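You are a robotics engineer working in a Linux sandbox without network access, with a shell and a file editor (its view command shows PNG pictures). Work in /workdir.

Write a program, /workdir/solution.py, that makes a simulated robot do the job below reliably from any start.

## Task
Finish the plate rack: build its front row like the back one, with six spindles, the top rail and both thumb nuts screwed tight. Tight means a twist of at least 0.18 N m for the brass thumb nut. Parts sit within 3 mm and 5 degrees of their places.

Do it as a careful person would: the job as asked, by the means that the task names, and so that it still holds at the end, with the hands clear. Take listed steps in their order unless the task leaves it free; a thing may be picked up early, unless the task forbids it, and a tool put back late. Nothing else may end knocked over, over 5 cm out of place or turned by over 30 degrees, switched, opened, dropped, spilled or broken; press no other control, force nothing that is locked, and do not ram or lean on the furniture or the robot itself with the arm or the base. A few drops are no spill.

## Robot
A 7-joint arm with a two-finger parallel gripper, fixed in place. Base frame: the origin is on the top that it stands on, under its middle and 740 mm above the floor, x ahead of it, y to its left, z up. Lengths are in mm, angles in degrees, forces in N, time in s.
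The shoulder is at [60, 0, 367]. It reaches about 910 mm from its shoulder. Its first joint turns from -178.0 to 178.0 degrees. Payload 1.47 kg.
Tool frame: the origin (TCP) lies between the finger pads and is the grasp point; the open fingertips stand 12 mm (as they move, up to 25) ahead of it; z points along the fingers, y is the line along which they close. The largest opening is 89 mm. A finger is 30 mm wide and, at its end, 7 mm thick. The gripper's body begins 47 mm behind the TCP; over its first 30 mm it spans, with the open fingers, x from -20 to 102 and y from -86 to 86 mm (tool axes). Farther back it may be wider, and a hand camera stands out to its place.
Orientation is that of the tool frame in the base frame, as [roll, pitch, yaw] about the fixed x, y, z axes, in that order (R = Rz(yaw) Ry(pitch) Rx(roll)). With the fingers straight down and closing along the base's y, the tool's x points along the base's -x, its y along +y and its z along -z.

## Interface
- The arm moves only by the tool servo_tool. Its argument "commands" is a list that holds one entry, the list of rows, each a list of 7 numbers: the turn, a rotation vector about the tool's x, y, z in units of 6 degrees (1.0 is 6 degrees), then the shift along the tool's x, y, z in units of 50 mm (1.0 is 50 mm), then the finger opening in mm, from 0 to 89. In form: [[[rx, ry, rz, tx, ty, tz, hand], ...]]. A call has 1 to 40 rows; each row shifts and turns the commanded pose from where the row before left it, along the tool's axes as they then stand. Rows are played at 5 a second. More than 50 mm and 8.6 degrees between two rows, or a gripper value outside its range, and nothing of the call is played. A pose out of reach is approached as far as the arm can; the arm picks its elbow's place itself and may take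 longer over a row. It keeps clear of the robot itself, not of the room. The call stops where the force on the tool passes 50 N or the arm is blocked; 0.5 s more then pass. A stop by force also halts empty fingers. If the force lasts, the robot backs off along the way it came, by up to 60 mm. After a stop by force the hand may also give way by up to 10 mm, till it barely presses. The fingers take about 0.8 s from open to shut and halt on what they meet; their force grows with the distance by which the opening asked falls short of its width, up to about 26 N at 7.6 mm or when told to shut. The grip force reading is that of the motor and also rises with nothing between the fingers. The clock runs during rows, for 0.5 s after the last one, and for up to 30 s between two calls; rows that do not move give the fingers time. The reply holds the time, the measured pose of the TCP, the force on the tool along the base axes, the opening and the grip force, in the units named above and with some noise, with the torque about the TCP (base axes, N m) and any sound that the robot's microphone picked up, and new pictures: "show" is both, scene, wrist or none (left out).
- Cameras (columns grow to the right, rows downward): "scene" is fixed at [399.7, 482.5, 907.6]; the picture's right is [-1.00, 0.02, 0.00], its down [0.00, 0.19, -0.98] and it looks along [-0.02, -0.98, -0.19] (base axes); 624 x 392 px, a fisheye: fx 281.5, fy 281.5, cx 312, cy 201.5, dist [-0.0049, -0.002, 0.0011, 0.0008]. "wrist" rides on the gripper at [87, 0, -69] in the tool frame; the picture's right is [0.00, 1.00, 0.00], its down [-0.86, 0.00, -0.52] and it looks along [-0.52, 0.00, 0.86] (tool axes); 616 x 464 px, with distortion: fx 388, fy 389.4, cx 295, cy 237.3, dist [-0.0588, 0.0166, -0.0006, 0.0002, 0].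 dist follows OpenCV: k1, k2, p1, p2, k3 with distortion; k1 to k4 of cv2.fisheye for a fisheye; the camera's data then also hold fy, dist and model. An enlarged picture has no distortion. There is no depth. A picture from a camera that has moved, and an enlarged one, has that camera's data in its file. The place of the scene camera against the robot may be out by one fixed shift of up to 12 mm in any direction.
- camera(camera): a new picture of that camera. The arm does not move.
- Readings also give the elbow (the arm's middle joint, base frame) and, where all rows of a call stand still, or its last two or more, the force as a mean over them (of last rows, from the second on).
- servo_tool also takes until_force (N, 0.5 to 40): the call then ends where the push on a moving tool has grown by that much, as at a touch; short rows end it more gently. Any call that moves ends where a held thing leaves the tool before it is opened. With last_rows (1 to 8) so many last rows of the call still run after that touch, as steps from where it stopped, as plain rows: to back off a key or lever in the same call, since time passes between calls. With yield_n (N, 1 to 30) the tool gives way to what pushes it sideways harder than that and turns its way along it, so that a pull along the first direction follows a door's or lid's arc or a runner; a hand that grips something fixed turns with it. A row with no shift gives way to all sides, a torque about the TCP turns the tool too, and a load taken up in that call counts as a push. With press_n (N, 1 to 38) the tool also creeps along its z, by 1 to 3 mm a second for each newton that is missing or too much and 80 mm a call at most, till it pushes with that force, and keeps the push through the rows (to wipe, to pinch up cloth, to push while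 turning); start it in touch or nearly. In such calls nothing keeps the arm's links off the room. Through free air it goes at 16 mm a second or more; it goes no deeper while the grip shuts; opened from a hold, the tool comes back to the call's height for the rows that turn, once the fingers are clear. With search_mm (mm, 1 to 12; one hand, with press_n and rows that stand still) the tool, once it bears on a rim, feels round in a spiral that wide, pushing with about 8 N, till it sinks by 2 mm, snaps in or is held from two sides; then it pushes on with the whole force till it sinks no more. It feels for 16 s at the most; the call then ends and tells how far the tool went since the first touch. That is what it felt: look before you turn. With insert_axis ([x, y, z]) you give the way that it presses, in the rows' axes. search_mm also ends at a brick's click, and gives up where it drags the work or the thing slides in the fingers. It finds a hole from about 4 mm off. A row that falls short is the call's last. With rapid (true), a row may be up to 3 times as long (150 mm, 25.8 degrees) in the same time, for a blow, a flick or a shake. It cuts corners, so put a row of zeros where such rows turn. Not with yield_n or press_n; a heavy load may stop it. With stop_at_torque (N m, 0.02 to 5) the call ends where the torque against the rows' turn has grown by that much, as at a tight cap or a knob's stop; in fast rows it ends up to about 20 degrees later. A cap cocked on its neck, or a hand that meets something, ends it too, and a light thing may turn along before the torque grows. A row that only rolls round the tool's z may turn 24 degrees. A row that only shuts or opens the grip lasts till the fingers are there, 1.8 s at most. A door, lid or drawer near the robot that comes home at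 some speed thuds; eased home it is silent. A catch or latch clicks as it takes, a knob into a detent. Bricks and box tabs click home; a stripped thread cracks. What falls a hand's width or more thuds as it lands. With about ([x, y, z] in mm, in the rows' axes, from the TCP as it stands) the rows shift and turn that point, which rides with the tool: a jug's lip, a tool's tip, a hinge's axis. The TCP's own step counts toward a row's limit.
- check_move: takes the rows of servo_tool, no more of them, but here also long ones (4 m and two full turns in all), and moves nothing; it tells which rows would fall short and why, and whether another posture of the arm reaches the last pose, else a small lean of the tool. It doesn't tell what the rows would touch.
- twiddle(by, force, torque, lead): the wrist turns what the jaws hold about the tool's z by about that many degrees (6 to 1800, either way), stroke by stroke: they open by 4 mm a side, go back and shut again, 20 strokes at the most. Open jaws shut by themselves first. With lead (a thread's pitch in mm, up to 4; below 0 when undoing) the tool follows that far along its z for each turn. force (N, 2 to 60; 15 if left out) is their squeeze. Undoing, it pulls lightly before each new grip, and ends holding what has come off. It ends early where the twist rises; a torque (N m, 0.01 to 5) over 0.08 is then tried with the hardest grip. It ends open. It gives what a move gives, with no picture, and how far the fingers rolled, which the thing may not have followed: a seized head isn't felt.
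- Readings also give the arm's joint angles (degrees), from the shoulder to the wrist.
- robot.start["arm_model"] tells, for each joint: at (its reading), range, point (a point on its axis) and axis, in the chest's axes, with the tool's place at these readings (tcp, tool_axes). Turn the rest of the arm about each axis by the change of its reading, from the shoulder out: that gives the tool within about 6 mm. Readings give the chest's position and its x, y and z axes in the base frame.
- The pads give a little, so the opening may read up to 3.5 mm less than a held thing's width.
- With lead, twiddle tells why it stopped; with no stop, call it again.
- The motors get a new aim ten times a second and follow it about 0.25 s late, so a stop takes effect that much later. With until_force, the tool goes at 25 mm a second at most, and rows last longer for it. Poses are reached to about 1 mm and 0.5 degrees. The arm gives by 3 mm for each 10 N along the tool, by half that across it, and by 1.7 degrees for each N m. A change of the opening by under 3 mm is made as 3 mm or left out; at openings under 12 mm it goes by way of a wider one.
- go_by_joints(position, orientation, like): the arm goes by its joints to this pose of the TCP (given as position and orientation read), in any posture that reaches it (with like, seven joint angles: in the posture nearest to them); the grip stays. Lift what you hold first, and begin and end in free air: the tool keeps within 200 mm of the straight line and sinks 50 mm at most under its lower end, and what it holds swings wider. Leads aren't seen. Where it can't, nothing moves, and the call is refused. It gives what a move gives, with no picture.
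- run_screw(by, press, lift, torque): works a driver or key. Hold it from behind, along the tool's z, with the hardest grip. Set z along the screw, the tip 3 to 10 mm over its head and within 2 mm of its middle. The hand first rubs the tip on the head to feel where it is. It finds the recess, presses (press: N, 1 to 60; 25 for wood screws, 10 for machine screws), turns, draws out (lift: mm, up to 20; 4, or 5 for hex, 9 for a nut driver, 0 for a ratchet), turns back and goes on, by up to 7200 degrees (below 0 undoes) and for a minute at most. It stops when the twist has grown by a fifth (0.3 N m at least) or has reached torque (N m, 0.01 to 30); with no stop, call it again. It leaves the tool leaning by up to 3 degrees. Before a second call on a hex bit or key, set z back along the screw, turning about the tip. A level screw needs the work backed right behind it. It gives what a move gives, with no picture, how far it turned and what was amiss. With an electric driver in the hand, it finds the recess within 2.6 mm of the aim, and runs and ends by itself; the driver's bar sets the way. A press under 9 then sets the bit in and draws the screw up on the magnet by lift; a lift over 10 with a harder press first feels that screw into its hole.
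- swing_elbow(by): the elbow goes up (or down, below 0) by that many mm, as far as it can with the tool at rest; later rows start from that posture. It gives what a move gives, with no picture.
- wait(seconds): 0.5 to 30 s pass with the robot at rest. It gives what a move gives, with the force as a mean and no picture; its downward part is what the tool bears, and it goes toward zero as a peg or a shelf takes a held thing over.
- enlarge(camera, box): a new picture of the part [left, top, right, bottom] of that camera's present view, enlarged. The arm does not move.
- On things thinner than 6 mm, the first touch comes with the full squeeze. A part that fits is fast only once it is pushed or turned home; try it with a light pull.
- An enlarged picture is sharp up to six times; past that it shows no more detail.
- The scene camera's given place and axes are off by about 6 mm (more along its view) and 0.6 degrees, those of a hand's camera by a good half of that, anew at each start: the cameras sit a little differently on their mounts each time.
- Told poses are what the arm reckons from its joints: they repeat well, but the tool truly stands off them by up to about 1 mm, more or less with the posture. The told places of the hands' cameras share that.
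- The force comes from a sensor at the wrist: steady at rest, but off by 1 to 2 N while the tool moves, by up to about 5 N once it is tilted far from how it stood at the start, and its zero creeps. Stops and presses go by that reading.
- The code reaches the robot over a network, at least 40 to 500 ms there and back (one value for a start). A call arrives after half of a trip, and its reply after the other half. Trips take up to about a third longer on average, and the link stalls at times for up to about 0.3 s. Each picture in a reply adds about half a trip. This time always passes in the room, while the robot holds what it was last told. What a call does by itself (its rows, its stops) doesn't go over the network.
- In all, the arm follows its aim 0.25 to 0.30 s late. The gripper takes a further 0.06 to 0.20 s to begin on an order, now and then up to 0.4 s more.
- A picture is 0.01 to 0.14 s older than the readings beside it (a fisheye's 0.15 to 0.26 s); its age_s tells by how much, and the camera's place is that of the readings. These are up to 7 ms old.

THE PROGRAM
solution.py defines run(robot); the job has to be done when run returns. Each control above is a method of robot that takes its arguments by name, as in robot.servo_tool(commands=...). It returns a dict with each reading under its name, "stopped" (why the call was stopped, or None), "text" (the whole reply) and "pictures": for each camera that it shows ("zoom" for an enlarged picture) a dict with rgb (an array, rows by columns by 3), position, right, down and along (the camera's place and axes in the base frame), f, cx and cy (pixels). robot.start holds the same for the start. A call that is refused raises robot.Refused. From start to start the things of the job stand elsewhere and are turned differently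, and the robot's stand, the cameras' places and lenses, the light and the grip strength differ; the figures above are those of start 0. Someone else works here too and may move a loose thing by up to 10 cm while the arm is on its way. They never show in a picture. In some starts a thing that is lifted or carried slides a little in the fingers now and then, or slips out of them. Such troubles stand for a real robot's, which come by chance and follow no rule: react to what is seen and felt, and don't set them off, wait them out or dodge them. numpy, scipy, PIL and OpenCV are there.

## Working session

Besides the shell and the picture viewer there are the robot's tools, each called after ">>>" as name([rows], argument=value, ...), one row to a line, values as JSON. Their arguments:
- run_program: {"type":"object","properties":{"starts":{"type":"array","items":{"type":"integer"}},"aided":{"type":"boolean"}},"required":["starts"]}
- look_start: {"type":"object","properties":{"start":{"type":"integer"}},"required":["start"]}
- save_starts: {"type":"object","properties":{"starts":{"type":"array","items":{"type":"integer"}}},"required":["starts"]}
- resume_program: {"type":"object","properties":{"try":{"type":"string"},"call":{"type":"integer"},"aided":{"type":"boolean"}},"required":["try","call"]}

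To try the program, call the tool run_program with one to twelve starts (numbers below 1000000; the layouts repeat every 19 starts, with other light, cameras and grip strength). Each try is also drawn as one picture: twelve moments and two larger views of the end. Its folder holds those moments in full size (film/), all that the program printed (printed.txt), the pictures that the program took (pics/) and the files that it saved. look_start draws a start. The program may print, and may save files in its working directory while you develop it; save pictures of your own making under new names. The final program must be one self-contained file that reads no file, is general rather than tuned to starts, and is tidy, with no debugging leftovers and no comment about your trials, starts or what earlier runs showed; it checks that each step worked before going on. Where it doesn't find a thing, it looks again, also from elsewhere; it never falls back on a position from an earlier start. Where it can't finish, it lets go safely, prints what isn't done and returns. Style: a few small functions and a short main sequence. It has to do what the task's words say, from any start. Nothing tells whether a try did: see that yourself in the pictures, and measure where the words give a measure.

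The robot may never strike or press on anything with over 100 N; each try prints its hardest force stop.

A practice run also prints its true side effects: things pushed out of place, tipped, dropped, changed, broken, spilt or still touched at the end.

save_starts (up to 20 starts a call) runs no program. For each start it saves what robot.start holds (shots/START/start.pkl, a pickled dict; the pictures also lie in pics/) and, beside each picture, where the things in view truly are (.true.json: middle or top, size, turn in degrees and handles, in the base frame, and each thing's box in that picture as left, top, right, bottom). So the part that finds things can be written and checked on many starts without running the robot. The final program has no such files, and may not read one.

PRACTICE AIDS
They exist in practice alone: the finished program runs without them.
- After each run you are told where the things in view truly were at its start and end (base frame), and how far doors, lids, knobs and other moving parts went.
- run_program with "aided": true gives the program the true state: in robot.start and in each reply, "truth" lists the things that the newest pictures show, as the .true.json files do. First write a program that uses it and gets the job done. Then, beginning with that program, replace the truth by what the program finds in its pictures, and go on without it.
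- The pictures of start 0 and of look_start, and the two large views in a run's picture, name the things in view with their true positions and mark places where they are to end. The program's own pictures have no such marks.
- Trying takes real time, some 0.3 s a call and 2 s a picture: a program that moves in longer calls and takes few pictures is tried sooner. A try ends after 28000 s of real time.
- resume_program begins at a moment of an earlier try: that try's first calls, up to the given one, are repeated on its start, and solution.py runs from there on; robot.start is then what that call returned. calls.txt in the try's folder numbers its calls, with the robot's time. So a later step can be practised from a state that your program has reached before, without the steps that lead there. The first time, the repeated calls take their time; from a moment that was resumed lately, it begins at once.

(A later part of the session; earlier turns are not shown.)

```bash
cd /workdir; cat src/a_head.py src/b_vision.py
```

```text
"""Finish the plate rack: six spindles, the top rail and two thumb nuts.

Everything is found with the hand camera. The rack's holes and dowel ends locate the rack and
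calibrate that camera. Each part is measured just before it is taken and again in the fingers
just before it is fitted. Poses are 4 x 4 matrices in the base frame; mm and degrees throughout.
"""
from itertools import combinations, product

import cv2
import numpy as np
from scipy import ndimage
from scipy.optimize import least_squares
from scipy.spatial import cKDTree
from scipy.spatial.transform import Rotation

# The kit. The rack's frame has x along the rows, y towards the finished row, z up from the mat.
ROW = np.arange(-105.0, 106.0, 42.0)
FRONT, BACK, POST = -60.0, 60.0, 147.0
BASE_TOP, HOLE_FLOOR, RAIL_TOP, STUD_TIP = 22.0, 4.0, 178.0, 191.0
HOLES = np.array([[x, FRONT, BASE_TOP - 0.5] for x in ROW])
DOWELS = np.array([[x, BACK, RAIL_TOP] for x in ROW])
SPINDLE_LENGTH, RAIL_HEIGHT, NUT_HEIGHT = 172.0, 18.0, 16.0
TABLE, HOLDER_TOP, RAIL_REST = -14.0, 24.0, 10.0
NUT_LEAD_IN, KNURL, THREAD_PITCH = 7.0, 10.5, 1.0
TIGHT_TORQUE, FINAL_TORQUE = 0.2, 0.34
ATTEMPTS = 10
CLEAR = 245.0  # height of the TCP at which the empty hand passes over the whole kit

# The robot.
SHOULDER = np.array([60.0, 0.0, 367.0])
UPPER_ARM, FOREARM, FOREARM_KINK, WRIST_OFFSET, HAND_LENGTH = 297.7, 351.2, 12.75, 76.0, 247.0
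PLINTH = (0.0, 47.0, 0.0), (260.0, 315.0, 100.0)
FULL_SPAN = 630.0  # from the shoulder to the wrist, with a little to spare
FINGERTIP = 25.2
CAMERA_TILT = 31.0
UP = np.array([0.0, 0.0, 1.0])


class Trouble(Exception):
    """A step did not work as it should."""


# ---------------------------------------------------------------- geometry

def pose(position=(0, 0, 0), turn=(0, 0, 0)):
    """A pose from a position and a rotation vector."""
    T = np.eye(4)
    T[:3, :3] = Rotation.from_rotvec(np.radians(turn)).as_matrix()
    T[:3, 3] = position
    return T


def upright(position, yaw):
    return pose(position, (0, 0, yaw))


def pointing_down(position, yaw, lean=0.0, roll=0.0):
    """A tool pose with its x towards yaw and the fingers swung that way by lean, and sideways by roll."""
    return upright(position, yaw) @ pose(turn=(180 + roll, 0, 0)) @ pose(turn=(0, lean, 0))


def along(point, direction):
    """A pose at a point with its z along a direction and its y level."""
    return upright(point, heading(direction)) @ pose(turn=(0, 90 - elevation(direction), 0))


def raised(T, height):
    return pose(UP * height) @ T


def backed(T, distance):
    return T @ pose((0, 0, -distance))


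def inverse(T):
    return np.linalg.inv(T)


def apply(T, points):
    return np.asarray(points, float) @ T[:3, :3].T + T[:3, 3]


def turn_of(T):
    return np.degrees(Rotation.from_matrix(T[:3, :3]).as_rotvec())


def heading(vector):
    return np.degrees(np.arctan2(vector[..., 1], vector[..., 0]))


def elevation(vector):
    return np.degrees(np.arctan2(vector[2], np.hypot(*vector[:2])))


def bearing(point):
    return heading(point - SHOULDER)


def radius(point):
    return np.hypot(*(point - SHOULDER)[:2])


def polar(distance, angle, z):
    return apply(upright((*SHOULDER[:2], z), angle), (distance, 0, 0))


def wrapped(angle):
    return (angle + 180) % 360 - 180


def unit(vector):
    return vector / np.maximum(np.linalg.norm(vector, axis=-1, keepdims=True), 1e-9)


def dot(a, b):
    return np.sum(a * b, -1, keepdims=True)


def angle_about(axis, a, b):
    return np.degrees(np.arctan2(dot(np.cross(a, b), axis), dot(a, b)))[..., 0]


def distance(a, b):
    return np.linalg.norm((a - b)[:3, 3])


def in_world(poses, points):
    """Points of a body at each of a stack of its poses."""
    return points @ np.swapaxes(poses[..., :3, :3], -1, -2) + poses[..., None, :3, 3]


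# ---------------------------------------------------------------- pictures

class View:
    """A picture of the hand camera, with the camera's corrected pose."""

    def __init__(self, picture, told, correction, opening=np.inf):
        self.rgb = picture["rgb"].astype(np.float32)
        self.light = np.log(self.rgb @ np.float32([0.5, 0.4, 0.1]) + 12)
        self.tint = np.log(cv2.GaussianBlur(self.rgb, (0, 0), 0.7) + 12)
        self.smooth = cv2.GaussianBlur(self.tint, (0, 0), 0.7)
        self.focal = np.array([picture["f"], picture.get("fy", picture["f"])])
        self.centre = np.array([picture["cx"], picture["cy"]])
        self.dist = np.array(picture.get("dist", np.zeros(5)), float)
        self.told, self.opening = told, opening
        self.pose = told @ correction
        self.covered = np.zeros(self.light.shape, np.uint8)

    @property
    def eye(self):
        return self.pose[:3, 3]

    def project(self, points):
        local = (np.asarray(points, float) - self.eye) @ self.pose[:3, :3]
        x, y = np.moveaxis(np.clip(local[..., :2] / np.maximum(local[..., 2:], 1e-3), -2, 2), -1, 0)
        k1, k2, p1, p2, k3 = self.dist
        r2 = x * x + y * y
        gain = 1 + r2 * (k1 + r2 * (k2 + r2 * k3))
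        bent = np.stack([x * gain + 2 * p1 * x * y + p2 * (r2 + 2 * x * x),
                         y * gain + 2 * p2 * x * y + p1 * (r2 + 2 * y * y)], -1)
        return bent * self.focal + self.centre

    def rays(self, pixels):
        bent = (np.reshape(pixels, (-1, 1, 2)) - self.centre) / self.focal
        flat = cv2.undistortPoints(bent, np.eye(3), self.dist).reshape(-1, 2)
        return np.column_stack([flat, np.ones(len(flat))]) @ self.pose[:3, :3].T

    def at_height(self, pixels, z):
        rays = self.rays(pixels)
        return self.eye + rays * ((z - self.eye[2]) / np.minimum(rays[:, 2:], -0.01))

    def scale(self, points):
        """Pixels for each mm at these points."""
        return self.focal[0] / np.maximum((points - self.eye) @ self.pose[:3, 2], 1.0)

    def contains(self, pixels):
        """Whether pixels lie in the picture, clear of the fingers and of what is covered."""
        x, y = np.moveaxis((pixels - self.centre) / self.focal, -1, 0)
        inside = np.all((pixels > 2) & (pixels < np.array(self.light.shape[::-1]) - 3), -1)
        columns, rows = np.moveaxis(pixels.astype(int) * inside[..., None], -1, 0)
        beside = abs(x) - self.opening / 250
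        return inside & (self.covered[rows, columns] == 0) & ((y < 0.1) | (beside < 0) | (beside > 0.05 + 0.8 * y))

    def cover(self, boxes, level):
        """Leaves out of the picture what the boxes hide of things that lie below a level."""
        for middle, half in boxes:
            corners = apply(middle, (half + 1) * list(product((-1, 1), repeat=3)))
            if corners[:, 2].max() > level:
                corners[:, 2] = np.maximum(corners[:, 2], level)
                cv2.fillConvexPoly(self.covered, cv2.convexHull(self.project(corners).astype(np.int32)), 1)

    def sample(self, layer, points):
        return read(layer, self.project(points))


def read(layer, pixels):
    """The values of an image at a two-dimensional array of pixels."""
    return cv2.remap(layer, pixels.astype(np.float32), None, cv2.INTER_LINEAR,
                     borderMode=cv2.BORDER_REPLICATE)


def grid(xs, ys, z=0.0):
    x, y = np.meshgrid(xs, ys)
    return np.stack([x, y, np.full(x.shape, float(z))], -1)


def peaks(score, spacing, floor):
    """The indices of the local maxima of an array, best first."""
    found = np.argwhere((score == ndimage.maximum_filter(score, spacing)) & (score > floor))
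    return found[np.argsort(-score[tuple(found.T)])]


def stand_out(layer, inside, around):
    """How much higher a layer is under one mask than under another, at each place."""
    return cv2.filter2D(layer, -1, np.float32(inside / inside.sum() - around / around.sum()))


# ---------------------------------------------------------------- round marks: holes and dowel ends

def blobs(view, sign):
    """Pixels and radii of the dark (sign -1) or light (sign 1) round spots in a picture."""
    sigmas = 2 * 1.3 ** np.arange(8)
    roundness = []
    for sigma in sigmas:
        smooth = cv2.GaussianBlur(-sign * view.light, (0, 0), sigma)
        xx, yy, xy = (cv2.Sobel(smooth, -1, *order) / 4 for order in ((2, 0), (0, 2), (1, 1)))
        roundness.append(sigma ** 2 * ((xx + yy) / 2 - np.hypot((xx - yy) / 2, xy)))
    found = peaks(np.array(roundness), (5, 7, 7), 0.05)[:120]
    return found[:, :0:-1].astype(float), 1.41 * sigmas[found[:, 0]]


def level_rows(view, pixels, radii):
    """The two ends of every level row of six spots that has the spindles' spacing and size."""
    rays = view.rays(pixels)
    drop = np.maximum(-rays[:, 2], 0.05)
    spots, sizes = rays[:, :2] / drop[:, None], radii / view.focal[0] / drop
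    a, b = np.triu_indices(len(spots), 1)
    depth = np.ptp(ROW) / np.maximum(np.linalg.norm(spots[a] - spots[b], axis=1), 1e-6)
    between = spots[a, None] + np.linspace(0.2, 0.8, 4)[:, None] * (spots[b] - spots[a])[:, None]
    misses = cKDTree(spots).query(between)[0] * depth[:, None]
    good = (((misses < 3).sum(1) >= 3) & (depth > 90) & (depth < 900)
            & (abs(sizes[a] * depth - 6.5) < 3.5) & (abs(sizes[b] * depth - 6.5) < 3.5))
    return [[view.eye + d * np.append(spots[k], -1) for k in (i, j)]
            for i, j, d in zip(a[good], b[good], depth[good])]


def spot_rack(view):
    """The likeliest pose of the rack in a picture, and how many of its twelve marks agree."""
    kinds = [(marks, *blobs(view, sign)) for marks, sign in ((HOLES, -1), (DOWELS, 1))]
    kinds = [kind for kind in kinds if len(kind[1]) >= 5]

    def agreement(rack):
        total = 0.0
        for marks, pixels, _ in kinds:
            marks = apply(rack, marks)
            misses = cKDTree(view.at_height(pixels, marks[0, 2])).query(marks)[0]
            total += np.maximum(0, 1 - (misses / 12) ** 2).sum()
        return total

    guesses = [upright((a + b) / 2, heading(b - a) + flip) @ pose(-marks.mean(0))
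               for marks, pixels, radii in kinds
               for a, b in level_rows(view, pixels, radii) for flip in (0, 180)]
    return max(((g, agreement(g)) for g in guesses), key=lambda g: g[1], default=(None, 0.0))


def find_disc(view, near, size, sign, reach):
    """The middle of a level dark or light disc of radius size within reach of a point, or None."""
    step = 0.5
    span = np.arange(-int((reach + 1.6 * size) / step), int((reach + 1.6 * size) / step) + 1) * step
    patch = grid(span, span)
    away = np.linalg.norm(patch, axis=-1)
    score = stand_out(sign * view.sample(view.light, near + patch), away < 0.9 * size,
                      (away > 1.1 * size) & (away < 1.45 * size))
    middle = near + patch.reshape(-1, 3)[np.argmax(np.where(away <= reach, score, -9))]
    spokes, radii = circle(1.0, count=40)[0], np.linspace(0.55, 1.45, 37) * size
    terms = np.column_stack([spokes[:, :2], np.ones(len(spokes))])
    for _ in range(2):
        profiles = sign * view.sample(view.light, middle + spokes[:, None] * radii[:, None])
        fall = -ndimage.gaussian_filter1d(profiles, 2, order=1, mode="nearest")
        steepest = np.maximum(fall - 0.6 * fall.max(1, keepdims=True), 1e-9)
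        rim, weight = steepest @ radii / steepest.sum(1), np.ones(len(spokes))
        for _ in range(5):
            dx, dy, found_size = np.linalg.lstsq(terms * weight[:, None], rim * weight, rcond=None)[0]
            error = rim - terms @ (dx, dy, found_size)
            weight = 1 / np.hypot(1, error / 0.25)
        middle = middle + (dx, dy, 0)
    clear = (abs(error) < 0.7) & (profiles[:, :8].mean(1) - profiles[:, -8:].mean(1) > 0.2)
    whole = view.contains(view.project(middle + size * spokes)).all()
    return middle if whole and clear.mean() > 0.8 and abs(found_size / size - 1) < 0.2 else None


def sighting(view, rack):
    """A view, the rack's marks that it shows near their places, and their pixels."""
    pairs = [(mark, find_disc(view, apply(rack, mark), size, sign, 8))
             for marks, size, sign in ((HOLES, 6.0, -1), (DOWELS, 5.4, 1)) for mark in marks]
    pairs = np.reshape([pair for pair in pairs if pair[1] is not None], (-1, 2, 3))
    return view, pairs[:, 0], view.project(pairs[:, 1])


def calibrate(sightings, correction, rack, freedom):
    """The camera's correction and the rack's pose that fit the sightings best, and the misfit.

    freedom is how far the camera and the rack's height may be off."""
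    def unpack(x):
        return correction @ pose(x[:3], x[3:6]), rack @ upright((*x[7:9], x[6]), x[9])

    def misfit(x):
        correction, placed = unpack(x)
        errors = [x[:7] * (1, 1, 1, 1, 1, 1, 0.1) / freedom]
        for view, marks, pixels in sightings:
            view.pose = view.told @ correction
            points = apply(placed, marks)
            errors.append(((view.project(points) - pixels) / view.scale(points)[:, None]).ravel())
        return np.concatenate(errors)

    best = least_squares(misfit, np.zeros(10), loss="soft_l1", f_scale=0.3)
    return *unpack(best.x), np.median(abs(best.fun[7:]))


# ---------------------------------------------------------------- outlines of the parts
# An outline is a pair of arrays in the part's frame: points, and the directions along it there.

def circle(size, centre=(0, 0, 0), count=24, towards=0.0, arc=360.0):
    angles = np.radians(towards + arc * ((np.arange(count) + 0.5) / count - 0.5))
    spokes = np.column_stack([np.cos(angles), np.sin(angles), np.zeros(count)])
    return centre + size * spokes, np.cross(UP, spokes)


def line(start, end, count):
    return np.linspace(start, end, count), np.tile(unit(np.subtract(end, start, dtype=float)), (count, 1))


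def joined(*outlines):
    return tuple(np.concatenate(arrays) for arrays in zip(*outlines))


def rectangle(length, width, z, counts):
    corners = np.array([(x * length / 2, y * width / 2, z) for x, y in ((-1, -1), (1, -1), (1, 1), (-1, 1))])
    return joined(*(line(a + 2 * unit(b - a), b - 2 * unit(b - a), count)
                    for a, b, count in zip(corners, np.roll(corners, -1, 0), 2 * counts)))


def flanks(eye, size, low, high, count):
    """The two edges of an upright cylinder as they are seen from eye."""
    side = size * unit(np.cross(UP, eye))
    return joined(*(line(s * side + UP * low, s * side + UP * high, count) for s in (-1, 1)))


def across(view, poses, outline):
    """The pixels of an outline at each of the poses, and steps of one mm across it there."""
    points = in_world(poses, outline[0])
    pixels = view.project(points)
    tangent = unit(view.project(in_world(poses, outline[0] + 0.1 * outline[1])) - pixels)
    return pixels, tangent[..., ::-1] * (1, -1) * view.scale(points)[..., None]


def edge_support(view, poses, outline, width):
    """For each pose, from 0 to 1: how clearly the picture has edges along the outline, within width."""
    support = []
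    for batch in np.array_split(poses, len(poses) // 4000 + 1):
        pixels, steps = across(view, batch, outline)
        over, along = (np.linalg.norm(read(view.smooth, pixels + step) - read(view.smooth, pixels - step), axis=-1)
                       for step in (width * steps, width * steps[..., ::-1] * (1, -1)))
        support.append(np.mean(np.maximum(over - along, 0) / (over + 0.08) * view.contains(pixels), -1))
    return np.concatenate(support)


def nearest_edges(view, T, outline, reach):
    """For each point of an outline: the pixel of the clearest edge nearby, the way across, a weight."""
    (pixels,), (steps,) = across(view, T[None], outline)
    offsets = np.linspace(-1.5 * reach, 1.5 * reach, 61)
    profiles = read(view.rgb, pixels[:, None] + steps[:, None] * offsets[:, None])
    blur = max(2.0, 0.6 / (view.scale(apply(T, outline[0].mean(0))) * (offsets[1] - offsets[0])))
    slope = np.linalg.norm(ndimage.gaussian_filter1d(profiles, blur, 1, order=1, mode="nearest"), axis=-1)
    best = np.argmax(slope * np.exp(-0.5 * (offsets / reach) ** 2), 1)[:, None]
    height = np.take_along_axis(slope, best, 1)
    crest = np.maximum(slope - 0.7 * height, 1e-9) * (abs(np.arange(61) - best) <= 2 * blur)
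    contrast = 2.5 * blur * height[:, 0] / (2 * profiles.mean((1, 2)) + 40)
    weight = contrast ** 2 / (contrast ** 2 + 0.06 ** 2) * view.contains(pixels)
    found = pixels + steps * (crest @ offsets / crest.sum(1))[:, None]
    return found, steps / (np.sum(steps ** 2, 1, keepdims=True) + 1e-9), weight


def fit_outline(views, shape, guess, freedom, reach=1.5):
    """The pose near guess at which shape(eye) lies on the pictures' edges, and the share that does.

    freedom tells how far the part may be off along and about each of its own axes."""
    outlines = [shape(apply(inverse(guess), view.eye)) for view in views]
    x = np.zeros(6)

    def placed(x):
        return guess @ pose(*(x * freedom).reshape(2, 3))

    def gaps(x, edges):
        return np.concatenate([np.sum((view.project(apply(placed(x), outline[0])) - found) * way, 1)
                               for view, outline, (found, way, _) in zip(views, outlines, edges)])

    for within in (reach, 0.6 * reach, 0.4 * reach):
        edges = [nearest_edges(view, placed(x), outline, within) for view, outline in zip(views, outlines)]
        weight = np.concatenate([edge[2] for edge in edges])
        for _ in range(4):
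            gap = gaps(x, edges)
            slopes = np.column_stack([(gaps(x + d, edges) - gap) / 0.01 for d in 0.01 * np.eye(6)])
            trust = weight / (1 + (gap / (0.3 * within)) ** 2) / 0.4 ** 2
            x = x - np.linalg.solve(slopes.T * trust @ slopes + np.eye(6), slopes.T * trust @ gap + x)
    seen = sum(view.contains(view.project(apply(placed(x), o[0]))).sum() for view, o in zip(views, outlines))
    return placed(x), np.sum(weight * (abs(gaps(x, edges)) < 0.3 * reach)) / max(seen, 20)


def refit(views, shape, guess, others, freedom, reach=2.0):
    """As fit_outline, but where that fits poorly it also tries the likeliest of some other poses."""
    best, share = fit_outline(views, shape, guess, freedom, reach)
    if share > 0.75:
        return best, share
    support = sum(edge_support(view, others, shape(apply(inverse(guess), view.eye)), 1.0) for view in views)
    ends, fits = in_world(others, shape(UP)[0][::10]), [(best, share, 0.12)]
    for _ in range(6):
        k = np.argmax(support)
        fits.append((*fit_outline(views, shape, others[k], freedom, reach), 0.0))
        support[abs(ends - ends[k]).max((1, 2)) < 5] = 0
    return max(fits, key=lambda fit: fit[1] + fit[2])[:2]
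```

```bash
cd /workdir; cat src/c_parts.py src/d_arm.py
```

```text
# ---------------------------------------------------------------- the kinds of part
# Each has its frame in the middle of its underside. masks(|x|, |y|) are the part and its
# surroundings seen from above, hue is what sets it off, grips are poses of the tool on it,
# sink is how far it goes down into its place, slack how far short of that it may seem to stop,
# and pushes are the forces tried there.
# A fallen one is tried in each of its tumbles, and is pinched with one of its rolls at one of its waists,
# which each have a cost.

IN_HAND = (1.5, 1, 1.5, 0.4, 1, 0.2)


def slides(xs, zs, turns):
    """The ways in which a part may have moved between the pads, in the tool's frame."""
    return np.reshape(np.array([pose((x, 0, z)) for x in xs for z in zs])[:, None]
                      @ [pose(turn=(0, turn, 0)) for turn in turns], (-1, 4, 4))


def pinch(x, low, lean, roll=0):
    """A tool pose on a part, with the lowest corner of the fingertips at the height low."""
    corner = 15 * abs(np.sin(np.radians(lean))) + 26 * abs(np.sin(np.radians(roll)))
    return (pose((x, 0, 9), (roll, 0, 0)) @ pointing_down(UP * (low + corner - 9), 0, lean)
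            @ pose((0, 0, -FINGERTIP)))


class Holder:
    size, hue, contrast, turns = (36.3, 36.3, HOLDER_TOP), (0.5, 0, 0.5), 0.4, (0,)

    @staticmethod
    def masks(x, y):
        return (np.maximum(x, y) < 15) & (np.hypot(x, y) > 9), abs(np.maximum(x, y) - 24) < 4

    @staticmethod
    def outline(eye):
        return rectangle(*Holder.size, [7, 7])


class Spindle:
    name, size, opening, hover = "spindle", (12.0, 12.0, SPINDLE_LENGTH), 30.0, 66.0
    sink = BASE_TOP - HOLE_FLOOR
    grips = [pointing_down(UP * SPINDLE_LENGTH, 0, lean) @ pose((max(lean, 0) / 4 - 4, 0, 16))
             for lean in (0, 12, -12, 24, -24)]
    symmetry, stand_off = range(0, 360, 15), (0, 14, 32)
    put_turns = [side + turn for side in (-90, 90) for turn in (-30, 30, -45, 45)]
    count, pushes, slack = 6, (5, 12), 3.5
    waists, rolls = [(UP * z, 0) for z in (160, 140, 115, 86)], (0,)
    tumbles = slides((0, -5, 5), (0, -7, 7), (0, -3, 3))

    @staticmethod
    def socket(eye):
        return circle(6.2, UP * (Spindle.sink - 0.5), 32)

    @staticmethod
    def end(eye, z=SPINDLE_LENGTH):
        """The edges of a chamfered end that can be seen from eye."""
        outward = 1 if z else -1
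        facing = (eye[2] - z) * outward / (np.hypot(*eye[:2]) + 1)
        arc = 2 * np.degrees(np.arccos(np.clip(-0.64 * facing, -1, 1)))
        face = circle(4.4, (0, 0, z), 20, heading(eye), 360 if facing > 0.15 else arc)
        shoulder = circle(6.0, (0, 0, z - 2.5 * outward), 16, heading(eye), max(arc, 160))
        return joined(face, shoulder) if arc > 60 else shoulder

    @staticmethod
    def outline(eye):
        return joined(flanks(eye, 6.0, 4, SPINDLE_LENGTH - 4, 20), Spindle.end(eye), Spindle.end(eye, 0))

    @staticmethod
    def above_base(eye):
        return joined(flanks(eye, 6.0, Spindle.sink + 4, SPINDLE_LENGTH - 4, 20), Spindle.end(eye))


class Rail:
    name, size, opening, hover = "top rail", (330.0, 28.0, RAIL_HEIGHT), 35.0, 80.0
    count, pushes, slack, sink = 1, (5, 12, 20), 3.5, STUD_TIP - RAIL_TOP + RAIL_HEIGHT
    hue, contrast, turns = (1, -2, 1), 0.08, range(-90, 90, 3)
    grips = [pinch(x, low, lean, side * roll) for x in (0, -42, 42) for lean in (0, 12, -12, 24, -24, 36)
             for low, roll in ((-7, 0), (2, 0), (-3, 5), (3, 8.5), (-7, 16), (1.5, 16))
             for side in ((1, -1) if roll else (1,))]
    symmetry = put_turns = (0, 180)
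    stand_off = (0, 0, 53)
    waists, rolls = [((x, 0, 13), (x / 70) ** 2) for x in range(-150, 151, 50)], (0, -12, 12)
    tumbles = [pose(UP * z, (roll, pitch, 0)) for z in (0, -9) for roll in (0, -25, 25) for pitch in (0, -4, 4)]
    slides = slides(range(-20, 21, 2), range(-2, 21, 2), range(-20, 21, 1))

    @staticmethod
    def masks(x, y):
        return (x < 163) & (y < 12), (x < 180) & (y < 25) & ((x > 167) | (y > 17))

    @staticmethod
    def outline(eye):
        edges = [rectangle(*Rail.size, [34, 6])]
        for top in grid(ROW, 0, RAIL_HEIGHT)[0]:
            slope = elevation(eye - top)
            edges += [circle(8.4, top, 12)] * int(slope > 20)
            edges += [circle(6.4, top - 2 * UP, 12, heading(top - eye), 360 if slope > 55 else 170)] * int(slope > 30)
        return joined(*edges)


class Nut:
    name, size, opening, hover, sink = "thumb nut", (25.0, 25.0, NUT_HEIGHT), 42.0, 60.0, NUT_LEAD_IN
    hue, contrast, turns = (0, 1, -1), 0.33, (0,)
    grips = [pinch(0, 2, lean) for lean in (0, 12, -12, 24, -24, 33)]
    symmetry = put_turns = range(0, 360, 15)
    stand_off = (-13, 0, 29)
    count, pushes, slack = 2, (5, 12), 1.5
    waists, rolls = [(UP * KNURL, 0), (UP * (KNURL - 3), 3)], (0, -10, 10, -20, 20)
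    tumbles = [upright((0, 0, 0), yaw) @ pose(turn=(0, tilt, 0)) for tilt in np.linspace(0, 180, 9)
               for yaw in np.linspace(0, 360, 1 + int(17 * np.sin(np.radians(tilt))), endpoint=False)]
    cylinders = [np.vstack([circle(size, UP * z)[0] for z in ends]) for size, ends in ((12.5, (5, 16)), (7.5, (0, 5)))]
    face = np.array([circle(size, UP * NUT_HEIGHT)[0] for size in (5.5, 7, 8.5, 10)])
    slides = slides(np.arange(-12, 13, 1.5), np.arange(-3, 14, 1.5), range(-30, 31, 6))

    @staticmethod
    def masks(x, y):
        return abs(np.hypot(x, y) - 8) < 4, abs(np.hypot(x, y) - 18) < 4

    @staticmethod
    def socket(eye):
        return joined(circle(2.0, UP * NUT_LEAD_IN, 24), flanks(eye, 2.9, -4, NUT_LEAD_IN - 1.5, 6))

    @staticmethod
    def outline(eye):
        slope = elevation(eye - UP * KNURL)
        face, rim, other_rim = (UP * (KNURL + np.copysign(1, slope) * z) for z in (5.5, 5, -5))
        edges = [(circle(12.2, face, 16, heading(-eye), 180), abs(slope) < 60),
                 (circle(12.65, rim, 16, heading(-eye), 180), abs(slope) >= 60),
                 (circle(12.65, other_rim if np.hypot(*eye[:2]) > 12 else rim, 10, heading(eye), 120), True),
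                 (circle(3.3, UP * NUT_HEIGHT * (slope > 0), 16), abs(slope) > 18),
                 (circle(7.5, UP * 0, 10, heading(eye), 150), slope < 18),
                 (flanks(eye, 12.6, 7, 14, 4), abs(slope) < 18)]
        return joined(*(edge for edge, seen in edges if seen))


# ---------------------------------------------------------------- finding parts that lie level

MAP = grid(*[np.arange(-270, 271, 1.5)] * 2)


def top_view(views, frame, hue):
    """A map of a hue on a level plane; the median of the views hides what stands higher."""
    pixels = [view.project(apply(frame, MAP)) for view in views]
    maps = np.ma.array([read(view.tint @ np.float32(hue), p) for view, p in zip(views, pixels)],
                       mask=[~view.contains(p) for view, p in zip(views, pixels)])
    merged = np.ma.median(maps, 0)
    return np.float32(merged.filled(np.ma.median(merged)))


def spots(views, frame, kind):
    """Rough poses, and their contrasts, of things of a kind's hue and size on the plane of a frame."""
    layer, scores = top_view(views, raised(frame, kind.size[2]), kind.hue), []
    for turn in kind.turns:
        inside, around = kind.masks(*np.moveaxis(abs(apply(upright((0, 0, 0), -turn), MAP)), -1, 0)[:2])
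        window = ndimage.find_objects(np.uint8(around))[0]
        scores.append(stand_out(layer, inside[window], around[window]))
    return [(frame @ upright(MAP[i, j], kind.turns[k]), scores[k][i, j])
            for k, i, j in peaks(np.array(scores), (99, 15, 15), kind.contrast)[:12]]


def find_level(views, frame, kind):
    """The poses of the things of a kind that stand on the plane of a frame, clearest first."""
    fits = [(*fit_outline(views, kind.outline, T, (3, 3, 0.02, 0.02, 0.02, 3), 3), contrast)
            for T, contrast in spots(views, frame, kind)]
    log('level', kind.__name__, [(round(float(s), 2), round(float(c), 2)) for _, s, c in fits[:5]])
    return [T for T, support, contrast in sorted(fits, key=lambda fit: -fit[1] * fit[2]) if support > 0.5]


def find_standing(views, goal):
    """The pose of the spindle that stands in a hole, however it leans there, or None."""
    leans = np.array([pose(turn=turn) for turn in grid(*[np.arange(-3, 3.1, 0.5)] * 2).reshape(-1, 3)])
    spindle, share = refit(views, Spindle.above_base, goal, goal @ leans, (0.3, 0.3, 0.02, 1.5, 1.5, 0.01))
    log('standing', round(share, 2), apply(spindle, UP * 172) - apply(goal, UP * 172), truth_off(Spindle, spindle))
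    return spindle if share > 0.28 and elevation(spindle[:3, 2]) > 87 else None


# ---------------------------------------------------------------- finding a spindle in the fingers

def swung(spindle, angles, axis=(0, 1, 0)):
    """Poses of a spindle that has swung about its top."""
    top = pose(UP * SPINDLE_LENGTH)
    return spindle @ top @ [pose(turn=turn) for turn in np.outer(angles, axis)] @ inverse(top)


def end_support(view, poses, z):
    """For each pose: how well it shows a spindle's end at z, with plain maple leading up to it."""
    eye = apply(inverse(poses[len(poses) // 2]), view.eye)
    side = 6 * unit(eye * (1, 1, 0)) + UP * abs(z - np.arange(4.0, 60 if z else 20))[:, None]
    colours, face = (view.sample(view.tint, in_world(poses, points)) for points in (side, UP[None] * z))
    warmth = np.clip(np.min(colours[:, :16, 0] - colours[:, :16, 2], 1) / 0.15, 0, 1)
    plain = 1 / (1 + (np.max(abs(np.diff(colours[..., 0])), 1) / 0.25) ** 2)
    step = np.linalg.norm(face[:, 0] - colours[:, 0], axis=-1)
    return edge_support(view, poses, Spindle.end(eye, z), 0.45) * warmth * plain * (step / (step + 0.1) if z else 1)


def top_pattern(view, spindle):
    """The edges round a held spindle's top, to tell by whether it has moved since another picture."""
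    top, patch = apply(spindle, UP * SPINDLE_LENGTH), grid(np.arange(-4, 4, 0.25), np.arange(-9, 5, 0.25))
    light = read(view.light, view.project(top) + view.scale(top) * patch[..., :2])
    slope = ndimage.gaussian_filter(light, (1.5, 2), order=(1, 0), mode="nearest").ravel()
    return np.sqrt(abs(slope - np.median(slope)))


def top_support(view, spindle, moves):
    return np.max([end_support(view, spindle @ moves @ inverse(spindle) @ T, SPINDLE_LENGTH)
                   for T in swung(spindle, (0, -10, 10, -20, 20))], 0)


def follow_top(view, spindle):
    """The spindle, slid along itself to where the picture shows its top."""
    moves = slides(range(-6, 7, 2), -np.arange(-4, 46, 0.4), [0])
    rows = view.project(in_world(spindle @ moves, UP[None] * SPINDLE_LENGTH))[:, 0, 1]
    top, aside = apply(spindle, UP * SPINDLE_LENGTH), abs(moves[:, 0, 3])
    unmoved = abs(rows - view.project(top)[1]) < 1.5 * view.scale(top)
    best = np.argmax(top_support(view, spindle, moves) * (1 - aside / 30) * np.where(unmoved, 1.3, 1))
    return spindle if unmoved[best] else spindle @ moves[np.argmin(abs(rows - rows[best]) + 99 * aside)]


def follow_tip(views, spindle):
    """The spindle, swung to where the last picture shows its sides and its tip, and how well that fits."""
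    view, sideways, angles = views[-1], np.arange(-15, 15.1, 0.2), np.arange(-35, 35, 0.15)
    eye, poses = apply(inverse(spindle), view.eye), swung(spindle, sideways, (1, 0, 0))
    support = edge_support(view, poses, flanks(eye, 6, 50, 140, 12), 0.8) * np.where(abs(sideways) < 0.5, 1.3, 1)
    poses = swung(poses[np.argmax(support)], angles)
    before, beyond = (edge_support(view, poses, flanks(eye, 6, *span, 6), 0.8) for span in ((3, 30), (-30, -6)))
    support = end_support(view, poses, 0) * (before - beyond / 2)
    fits = [(*fit_outline(views, Spindle.outline, poses[k], IN_HAND, 1.2), support[k] - abs(angles[k]) / 250)
            for k, in peaks(support, 15, 0)[:4]]
    return max(fits, key=lambda fit: fit[1] + fit[2], default=(spindle, 0.0))[:2]


# ---------------------------------------------------------------- finding parts that have fallen

def strips(view):
    """Pairs of straight edges side by side: the plane midway between, and where a spindle would show so."""
    grey = cv2.normalize(view.light, None, 0, 255, cv2.NORM_MINMAX, cv2.CV_8U)
    ends = cv2.createLineSegmentDetector().detect(grey)[0]
    ends = np.reshape([] if ends is None else ends, (-1, 2, 2))
    ends = ends[(np.linalg.norm(ends[:, 1] - ends[:, 0], axis=1) > 22) & view.contains(ends).any(1)]
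    rays = unit(view.rays(ends)).reshape(-1, 2, 3)
    normals, lengths = unit(np.cross(rays[:, 0], rays[:, 1])), np.linalg.norm(rays[:, 0] - rays[:, 1], axis=1)
    short, long = np.nonzero(lengths[:, None] < lengths)
    middles = unit(rays.sum(1))
    widths, level = dot(middles[short], normals[long]), dot(normals[short], normals[long])
    good = ((abs(abs(widths[:, 0]) - 0.04) < 0.02) & (abs(level[:, 0]) > 0.99)
            & (np.linalg.norm(middles[short] - middles[long], axis=1) < lengths[long] / 2 + 0.03))
    places = view.eye + 12 / abs(widths + 1e-9) * (middles[short] - widths / 2 * normals[long])
    return unit(normals[long] + level * normals[short])[good], places[good]


def rods(views):
    """A point and the direction of each rod that is as thick as a spindle in two views."""
    found = []
    for (a, (normals, places)), (b, (others, there)) in combinations([(v, strips(v)) for v in views], 2):
        stretch = dot(others, b.eye - a.eye) / (others @ (places - a.eye).T)
        points, ways = a.eye + stretch[..., None] * (places - a.eye), np.cross(others[:, None], normals)
        good = ((abs(stretch - 1) < 0.2) & (np.linalg.norm(ways, axis=-1) > 0.15)
                & (np.linalg.norm(np.cross(points - there[:, None], unit(ways)), axis=-1) < 80)
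                & (np.linalg.norm(points - there[:, None], axis=-1) < 150))
        found += zip(points[good], unit(ways[good]))
    return found


def spot_spindles(views, boxes):
    """The middles of what may be spindles, lying in any way outside the known boxes, and their scores."""
    guesses, window = [], np.r_[-np.ones(9), np.ones(86), -np.ones(9)] / 86
    for point, way in rods(views):
        if is_inside(point, 3, boxes):
            continue
        poses = along(point, way * np.sign(way[2] + 1e-9)) @ slides([0], range(-190, 191, 2), [0])
        edges = [flanks(apply(inverse(poses[0]), view.eye), 6, 0, 1, 1) for view in views]
        sides = [np.min([edge_support(view, poses, (points[[k]], ways[[k]]), 1.2) for k in (0, 1)], 0)
                 for view, (points, ways) in zip(views, edges)]
        score = np.convolve(np.sort(sides, 0)[-3:].mean(0), window, "valid")
        guesses.append((poses[np.argmax(score) + 9], score.max()))
    found = []
    for guess, score in sorted(guesses, key=lambda guess: -guess[1])[:20]:
        spindle, share = fit_outline(views, Spindle.outline, guess, (3, 3, 5, 2, 2, 0.01), 2.5)
        found += [(middle_of(Spindle, spindle), share * score)] if share * score > 0.15 else []
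    return found


def spot_fallen(views, frame, kind, boxes):
    """The middles of what may be parts of a kind round a frame on the mat, likeliest first."""
    if kind is Spindle:
        found = spot_spindles(views, boxes)
    else:
        found = [(raised(T, kind.size[2]), contrast) for z in (-5, 2, 9, 17, 25, 33, 186, 196)
                 for T, contrast in spots(views, raised(frame, z - kind.size[2]), kind)]
    return [T for T, _ in sorted(found, key=lambda spot: -spot[1])]


def middle_of(kind, part):
    return part @ pose(UP * kind.size[2] / 2)


def share_shown(views, kind, part):
    return np.array([view.contains(view.project(apply(part, kind.outline(UP * 400)[0]))).mean() for view in views])


def edge_match(views, kind, part):
    """The share of a part's outline that lies on edges, with each view allowed a small error of its own."""
    shown = share_shown(views, kind, part) + 1e-6
    shares = [fit_outline([view], kind.outline, part, (1, 1, 1, 0.3, 0.3, 0.01), 1.2)[1] for view in views]
    return np.average(shares, weights=shown) * shown.mean() ** 0.3


def fit_fallen(views, kind, middle, boxes):
    """The pose in which a part fits the views best near a guess at its middle, and how well it does."""
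    def settle(middle, turns):
        part, freedom = middle @ pose(-UP * kind.size[2] / 2), (4, 4, 4, turns, turns, 3 * (kind is Rail) + 0.01)
        for reach in (4.0, 1.5):
            part, share = fit_outline(views, kind.outline, part, freedom, reach)
        return part, share * share_shown(views, kind, part).mean() ** 0.3

    if kind is Nut:
        return fit_fallen_nut(views, middle, boxes)
    for view in views:
        view.cover(boxes, middle[2, 3] + 15)
    for _ in range(2):
        part, score = max((settle(middle @ T, 3) for T in kind.tumbles), key=lambda fit: fit[1])
        middle = middle_of(kind, part)
    flat = upright(middle[:3, 3], heading(middle[:3, 0])) @ pose(turn=(180 * (middle[2, 2] < 0), 0, 0))
    level, level_score = settle(flat, 0.01)
    part = level if level_score > score - 0.05 and abs(part[2, 2]) > 0.98 else part
    log('fallen', kind.name, round(edge_match(views, kind, part), 2), round(score, 2), 'tilt', round(90 - elevation(part[:3, 2]), 1), truth_off(kind, part))
    return part, edge_match(views, kind, part)


def brass_match(views, nuts, shifts):
    """How well a nut's silhouette matches the brass in the views, for each of its poses and each shift."""
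    scores, rounding = np.zeros((len(nuts), *shifts.shape[:2])), cv2.getStructuringElement(cv2.MORPH_ELLIPSE, (7, 7))
    for view in views:
        scale = view.scale(nuts[0][:3, 3])
        brass = np.minimum(view.tint @ np.float32(Nut.hue), 0.9)
        brass = cv2.resize(brass, None, fx=1 / scale, fy=1 / scale, interpolation=cv2.INTER_AREA)
        for score, nut in zip(scores, nuts):
            middle, inside = middle_of(Nut, nut)[:3, 3], np.zeros((41, 41), np.uint8)
            for points in Nut.cylinders:
                corners = (view.project(apply(nut, points)) - view.project(middle)) / scale + 20
                cv2.fillConvexPoly(inside, cv2.convexHull(np.int32(16 * corners)), 1, shift=4)
            contrast = stand_out(brass, inside, cv2.dilate(inside, rounding) - inside)
            score += read(contrast, (view.project(middle + shifts) + 0.5) / scale - 0.5)
    return scores.reshape(len(nuts), -1) / len(views)


def face_shading(views, nut):
    """How unevenly lit a nut's plain face is; it is, where the pose is wrong and the boss stands there."""
    spreads = []
    for view in views:
        pixels = view.project(apply(nut, Nut.face))
        light = read(view.light, pixels)[view.contains(pixels)]
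        if len(light) > 30 and elevation(apply(inverse(nut), view.eye)) > 25:
            spreads.append(min(np.mean(abs(light - np.median(light))), 0.2))
    return np.mean(spreads or [0])


def fit_fallen_nut(views, middle, boxes):
    """As fit_fallen: the colour tells about where and how the nut lies, and the edges settle it."""
    def settle(nut, turns, bonus):
        for reach in (2.5, 1.2):
            nut, _ = fit_outline(views, Nut.outline, nut, (3, 3, 3, turns, turns, 0.01), reach)
        edges, colour = edge_match(views, Nut, nut), brass_match(views, [nut], np.zeros((1, 1, 3)))[0, 0]
        return edges + colour - face_shading(views, nut) + bonus, nut, edges * min(colour / 0.35, 1)

    span = np.arange(-24, 25, 1.5)
    shifts, nuts = np.concatenate([grid(span, span, z) for z in span]), middle @ Nut.tumbles @ pose(-UP * 8)
    matches = brass_match(views, nuts, shifts)
    nuts = [pose(shifts.reshape(-1, 3)[np.argmax(match)]) @ nut for match, nut in zip(matches, nuts)]
    likeliest = np.argsort(-matches.max(1))[:18]
    for view in views:
        view.cover(boxes, middle_of(Nut, nuts[likeliest[0]])[2, 3] + 15)
    fits = [settle(nuts[k], 10, 0) for k in (*likeliest, 0, -1)] + [settle(nuts[k], 0.01, 0.05) for k in (0, -1)]
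    log('fallen thumb nut', *[(round(f[2], 2), round(f[0], 2), 'tilt', round(90 - elevation(f[1][:3, 2]), 1), truth_off(Nut, f[1])) for f in sorted(fits, key=lambda fit: -fit[0])[:1]][0])
    return max(fits, key=lambda fit: fit[0])[1:]
# ---------------------------------------------------------------- the arm

def yaw_of(tool):
    return heading(tool[:3, 1]) + 90


def twist_of(tool, near=0.0):
    """Roughly the angle of the arm's last joint at a pose."""
    return near + wrapped(bearing(tool[:3, 3]) - yaw_of(tool) - near)


def route(a, b, step, twist=0.0):
    """Poses from a to b that swing round the robot and keep its reach and its last joint within range."""
    start, end = (np.array([radius(T[:3, 3]), bearing(T[:3, 3]), T[2, 3], 0.0]) for T in (a, b))
    end[3] = end[1] - start[1] - twist_of(b) + twist_of(a, twist)
    tilt = turn_of(inverse(upright((0, 0, 0), end[3]) @ a) @ b)
    length = np.linalg.norm((end - start) * (1, np.radians(max(start[0], end[0])), 1, 0))
    count = int(max(length / step, (abs(end[3]) + np.linalg.norm(tilt)) / 8)) + 1
    level = pose(-a[:3, 3]) @ a
    poses = [upright(polar(*place[:3]), place[3]) @ level @ pose(turn=tilt * share)
             for share in np.arange(count + 1) / count for place in [start + share * (end - start)]]
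    spans = stretch(np.array(poses))[0]
    limit = max(spans[0], spans[-1], FULL_SPAN) + 4
    return [within_reach(T) if span > limit else T for T, span in zip(poses[1:], spans[1:])]


def camera_pose(picture):
    T = pose(picture["position"])
    T[:3, :3] = Rotation.from_matrix(np.column_stack([picture[k] for k in ("right", "down", "along")])).as_matrix()
    return T


class Arm:
    """The robot's controls in terms of poses; aim is the pose that its motors are told to hold.

    Of a part in the fingers, load is the kind, held the pose in the tool's frame and origin where
    it came from; pattern is what a spindle's top last looked like, and slid whether it has moved."""

    def __init__(self, robot):
        self.robot, self.reading = robot, robot.start
        self.aim, self.opening = self.tool, 89.0
        self.mount = inverse(self.tool) @ camera_pose(robot.start["pictures"]["wrist"])
        self.correction = np.eye(4)
        self.load = self.held = self.origin = self.pattern = self.slid = None

    @property
    def tool(self):
        T = pose(self.reading["position"])
        T[:3, :3] = Rotation.from_euler("xyz", self.reading["orientation"], degrees=True).as_matrix()
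        return T

    @property
    def part(self):
        return self.tool @ self.held

    def bringing(self, part):
        """The tool pose that brings the held part to a pose."""
        return part @ inverse(self.held)

    def rows(self, poses):
        steps = [inverse(a) @ b for a, b in zip([self.aim, *poses], poses)]
        return [[float(x) for x in (*turn_of(s) / 6, *s[:3, 3] / 50, self.opening)] for s in steps]

    def path(self, goals, step):
        poses = route(self.aim, goals[0], step, self.reading["joint angles"][6])
        return poses + [T for a, b in zip(goals, goals[1:]) for T in route(a, b, step)]

    def can_reach(self, goals):
        poses = self.path(goals, 8)
        sparse = poses[:-12][::-(len(poses) // 28 + 1)][::-1] + poses[-12:]
        return "would fall short" not in self.robot.check_move(commands=[self.rows(sparse)])

    def play(self, poses, **options):
        """Runs through the poses; returns why the robot stopped early, or None."""
        for first in range(0, len(poses), 40):
            batch = poses[first:first + 40]
            self.reading = self.robot.servo_tool(commands=[self.rows(batch)], **options)
            stopped = self.reading["stopped"] or next((k for k in self.reading if "out of reach" in k), None)
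            self.aim = self.tool if stopped else batch[-1]
            if "left the tool" in (stopped or "") or (self.opening == 0 and self.reading["opening"] < 5):
                self.load = None
                raise Trouble("the fingers are empty")
            if stopped:
                return stopped
        return None

    def move(self, *goals, step=40):
        """A move through free air, which ends at rest."""
        stopped = self.play(self.path(goals, step) + [goals[-1]] * 2)
        if stopped:
            raise Trouble(f"the arm was stopped: {stopped}")
        error = inverse(self.aim) @ self.tool
        if np.linalg.norm(error[:3, 3]) > 1.8 or np.linalg.norm(turn_of(error)) > 0.8:
            self.aim = self.tool

    def place(self, goal, point=(0, 0, 0)):
        """A short move that is corrected until a point of the tool stands right over its goal."""
        self.move(goal, step=15)
        for _ in range(4):
            error = apply(goal, point) - apply(self.tool, point)
            if np.hypot(*error[:2]) < 0.4:
                break
            self.move(pose(error) @ self.aim)

    def lift(self, z):
        """Takes the held part straight to a height."""
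        self.move(raised(self.aim, z - (self.aim @ self.held)[2, 3]), step=12)

    def feel_down(self, depth, force, step):
        """Goes straight down (up, if depth is below 0) until it meets something; tells whether it did."""
        return bool(self.play(self.path([raised(self.aim, -depth)], step), until_force=force))

    def grip(self, opening):
        self.opening = opening
        self.play([self.aim] * 2)

    def release(self):
        self.load = None
        self.grip(min(self.reading["opening"] + 14, 89))

    def screw(self, angle, torque):
        """Turns what lies between the fingers; tells whether it reached the torque, and how far they rolled."""
        self.reading = self.robot.twiddle(by=angle, lead=THREAD_PITCH, torque=torque)
        self.aim, self.opening = self.tool, self.reading["opening"]
        return "rose to the torque" in (self.reading["stopped"] or ""), float(self.reading["fingers rolled"])

    def level_elbow(self):
        if abs(self.reading["joint angles"][2]) > 20:
            self.reading = self.robot.swing_elbow(by=300)

    def view(self, picture, opening=np.inf):
        told = camera_pose(picture)
        told[:3, 3] = (self.tool @ self.mount)[:3, 3]
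        return View(picture, told, self.correction, opening)

    def look(self):
        return self.view(self.robot.camera(camera="wrist")["pictures"]["wrist"], self.reading["opening"])

    def zoom(self, point, size):
        """An enlarged picture, size mm wide, of a point that is in view."""
        lens = View(self.robot.start["pictures"]["wrist"], self.tool @ self.mount, self.correction)
        half = np.array([0.5, 0.375]) * np.clip(size * lens.scale(point), 104, 500)
        middle = np.clip(lens.project(point), half, lens.light.shape[::-1] - half)
        box = [int(x) for x in (*middle - half, *middle + half)]
        return self.view(self.robot.enlarge(camera="wrist", box=box)["pictures"]["zoom"])
```

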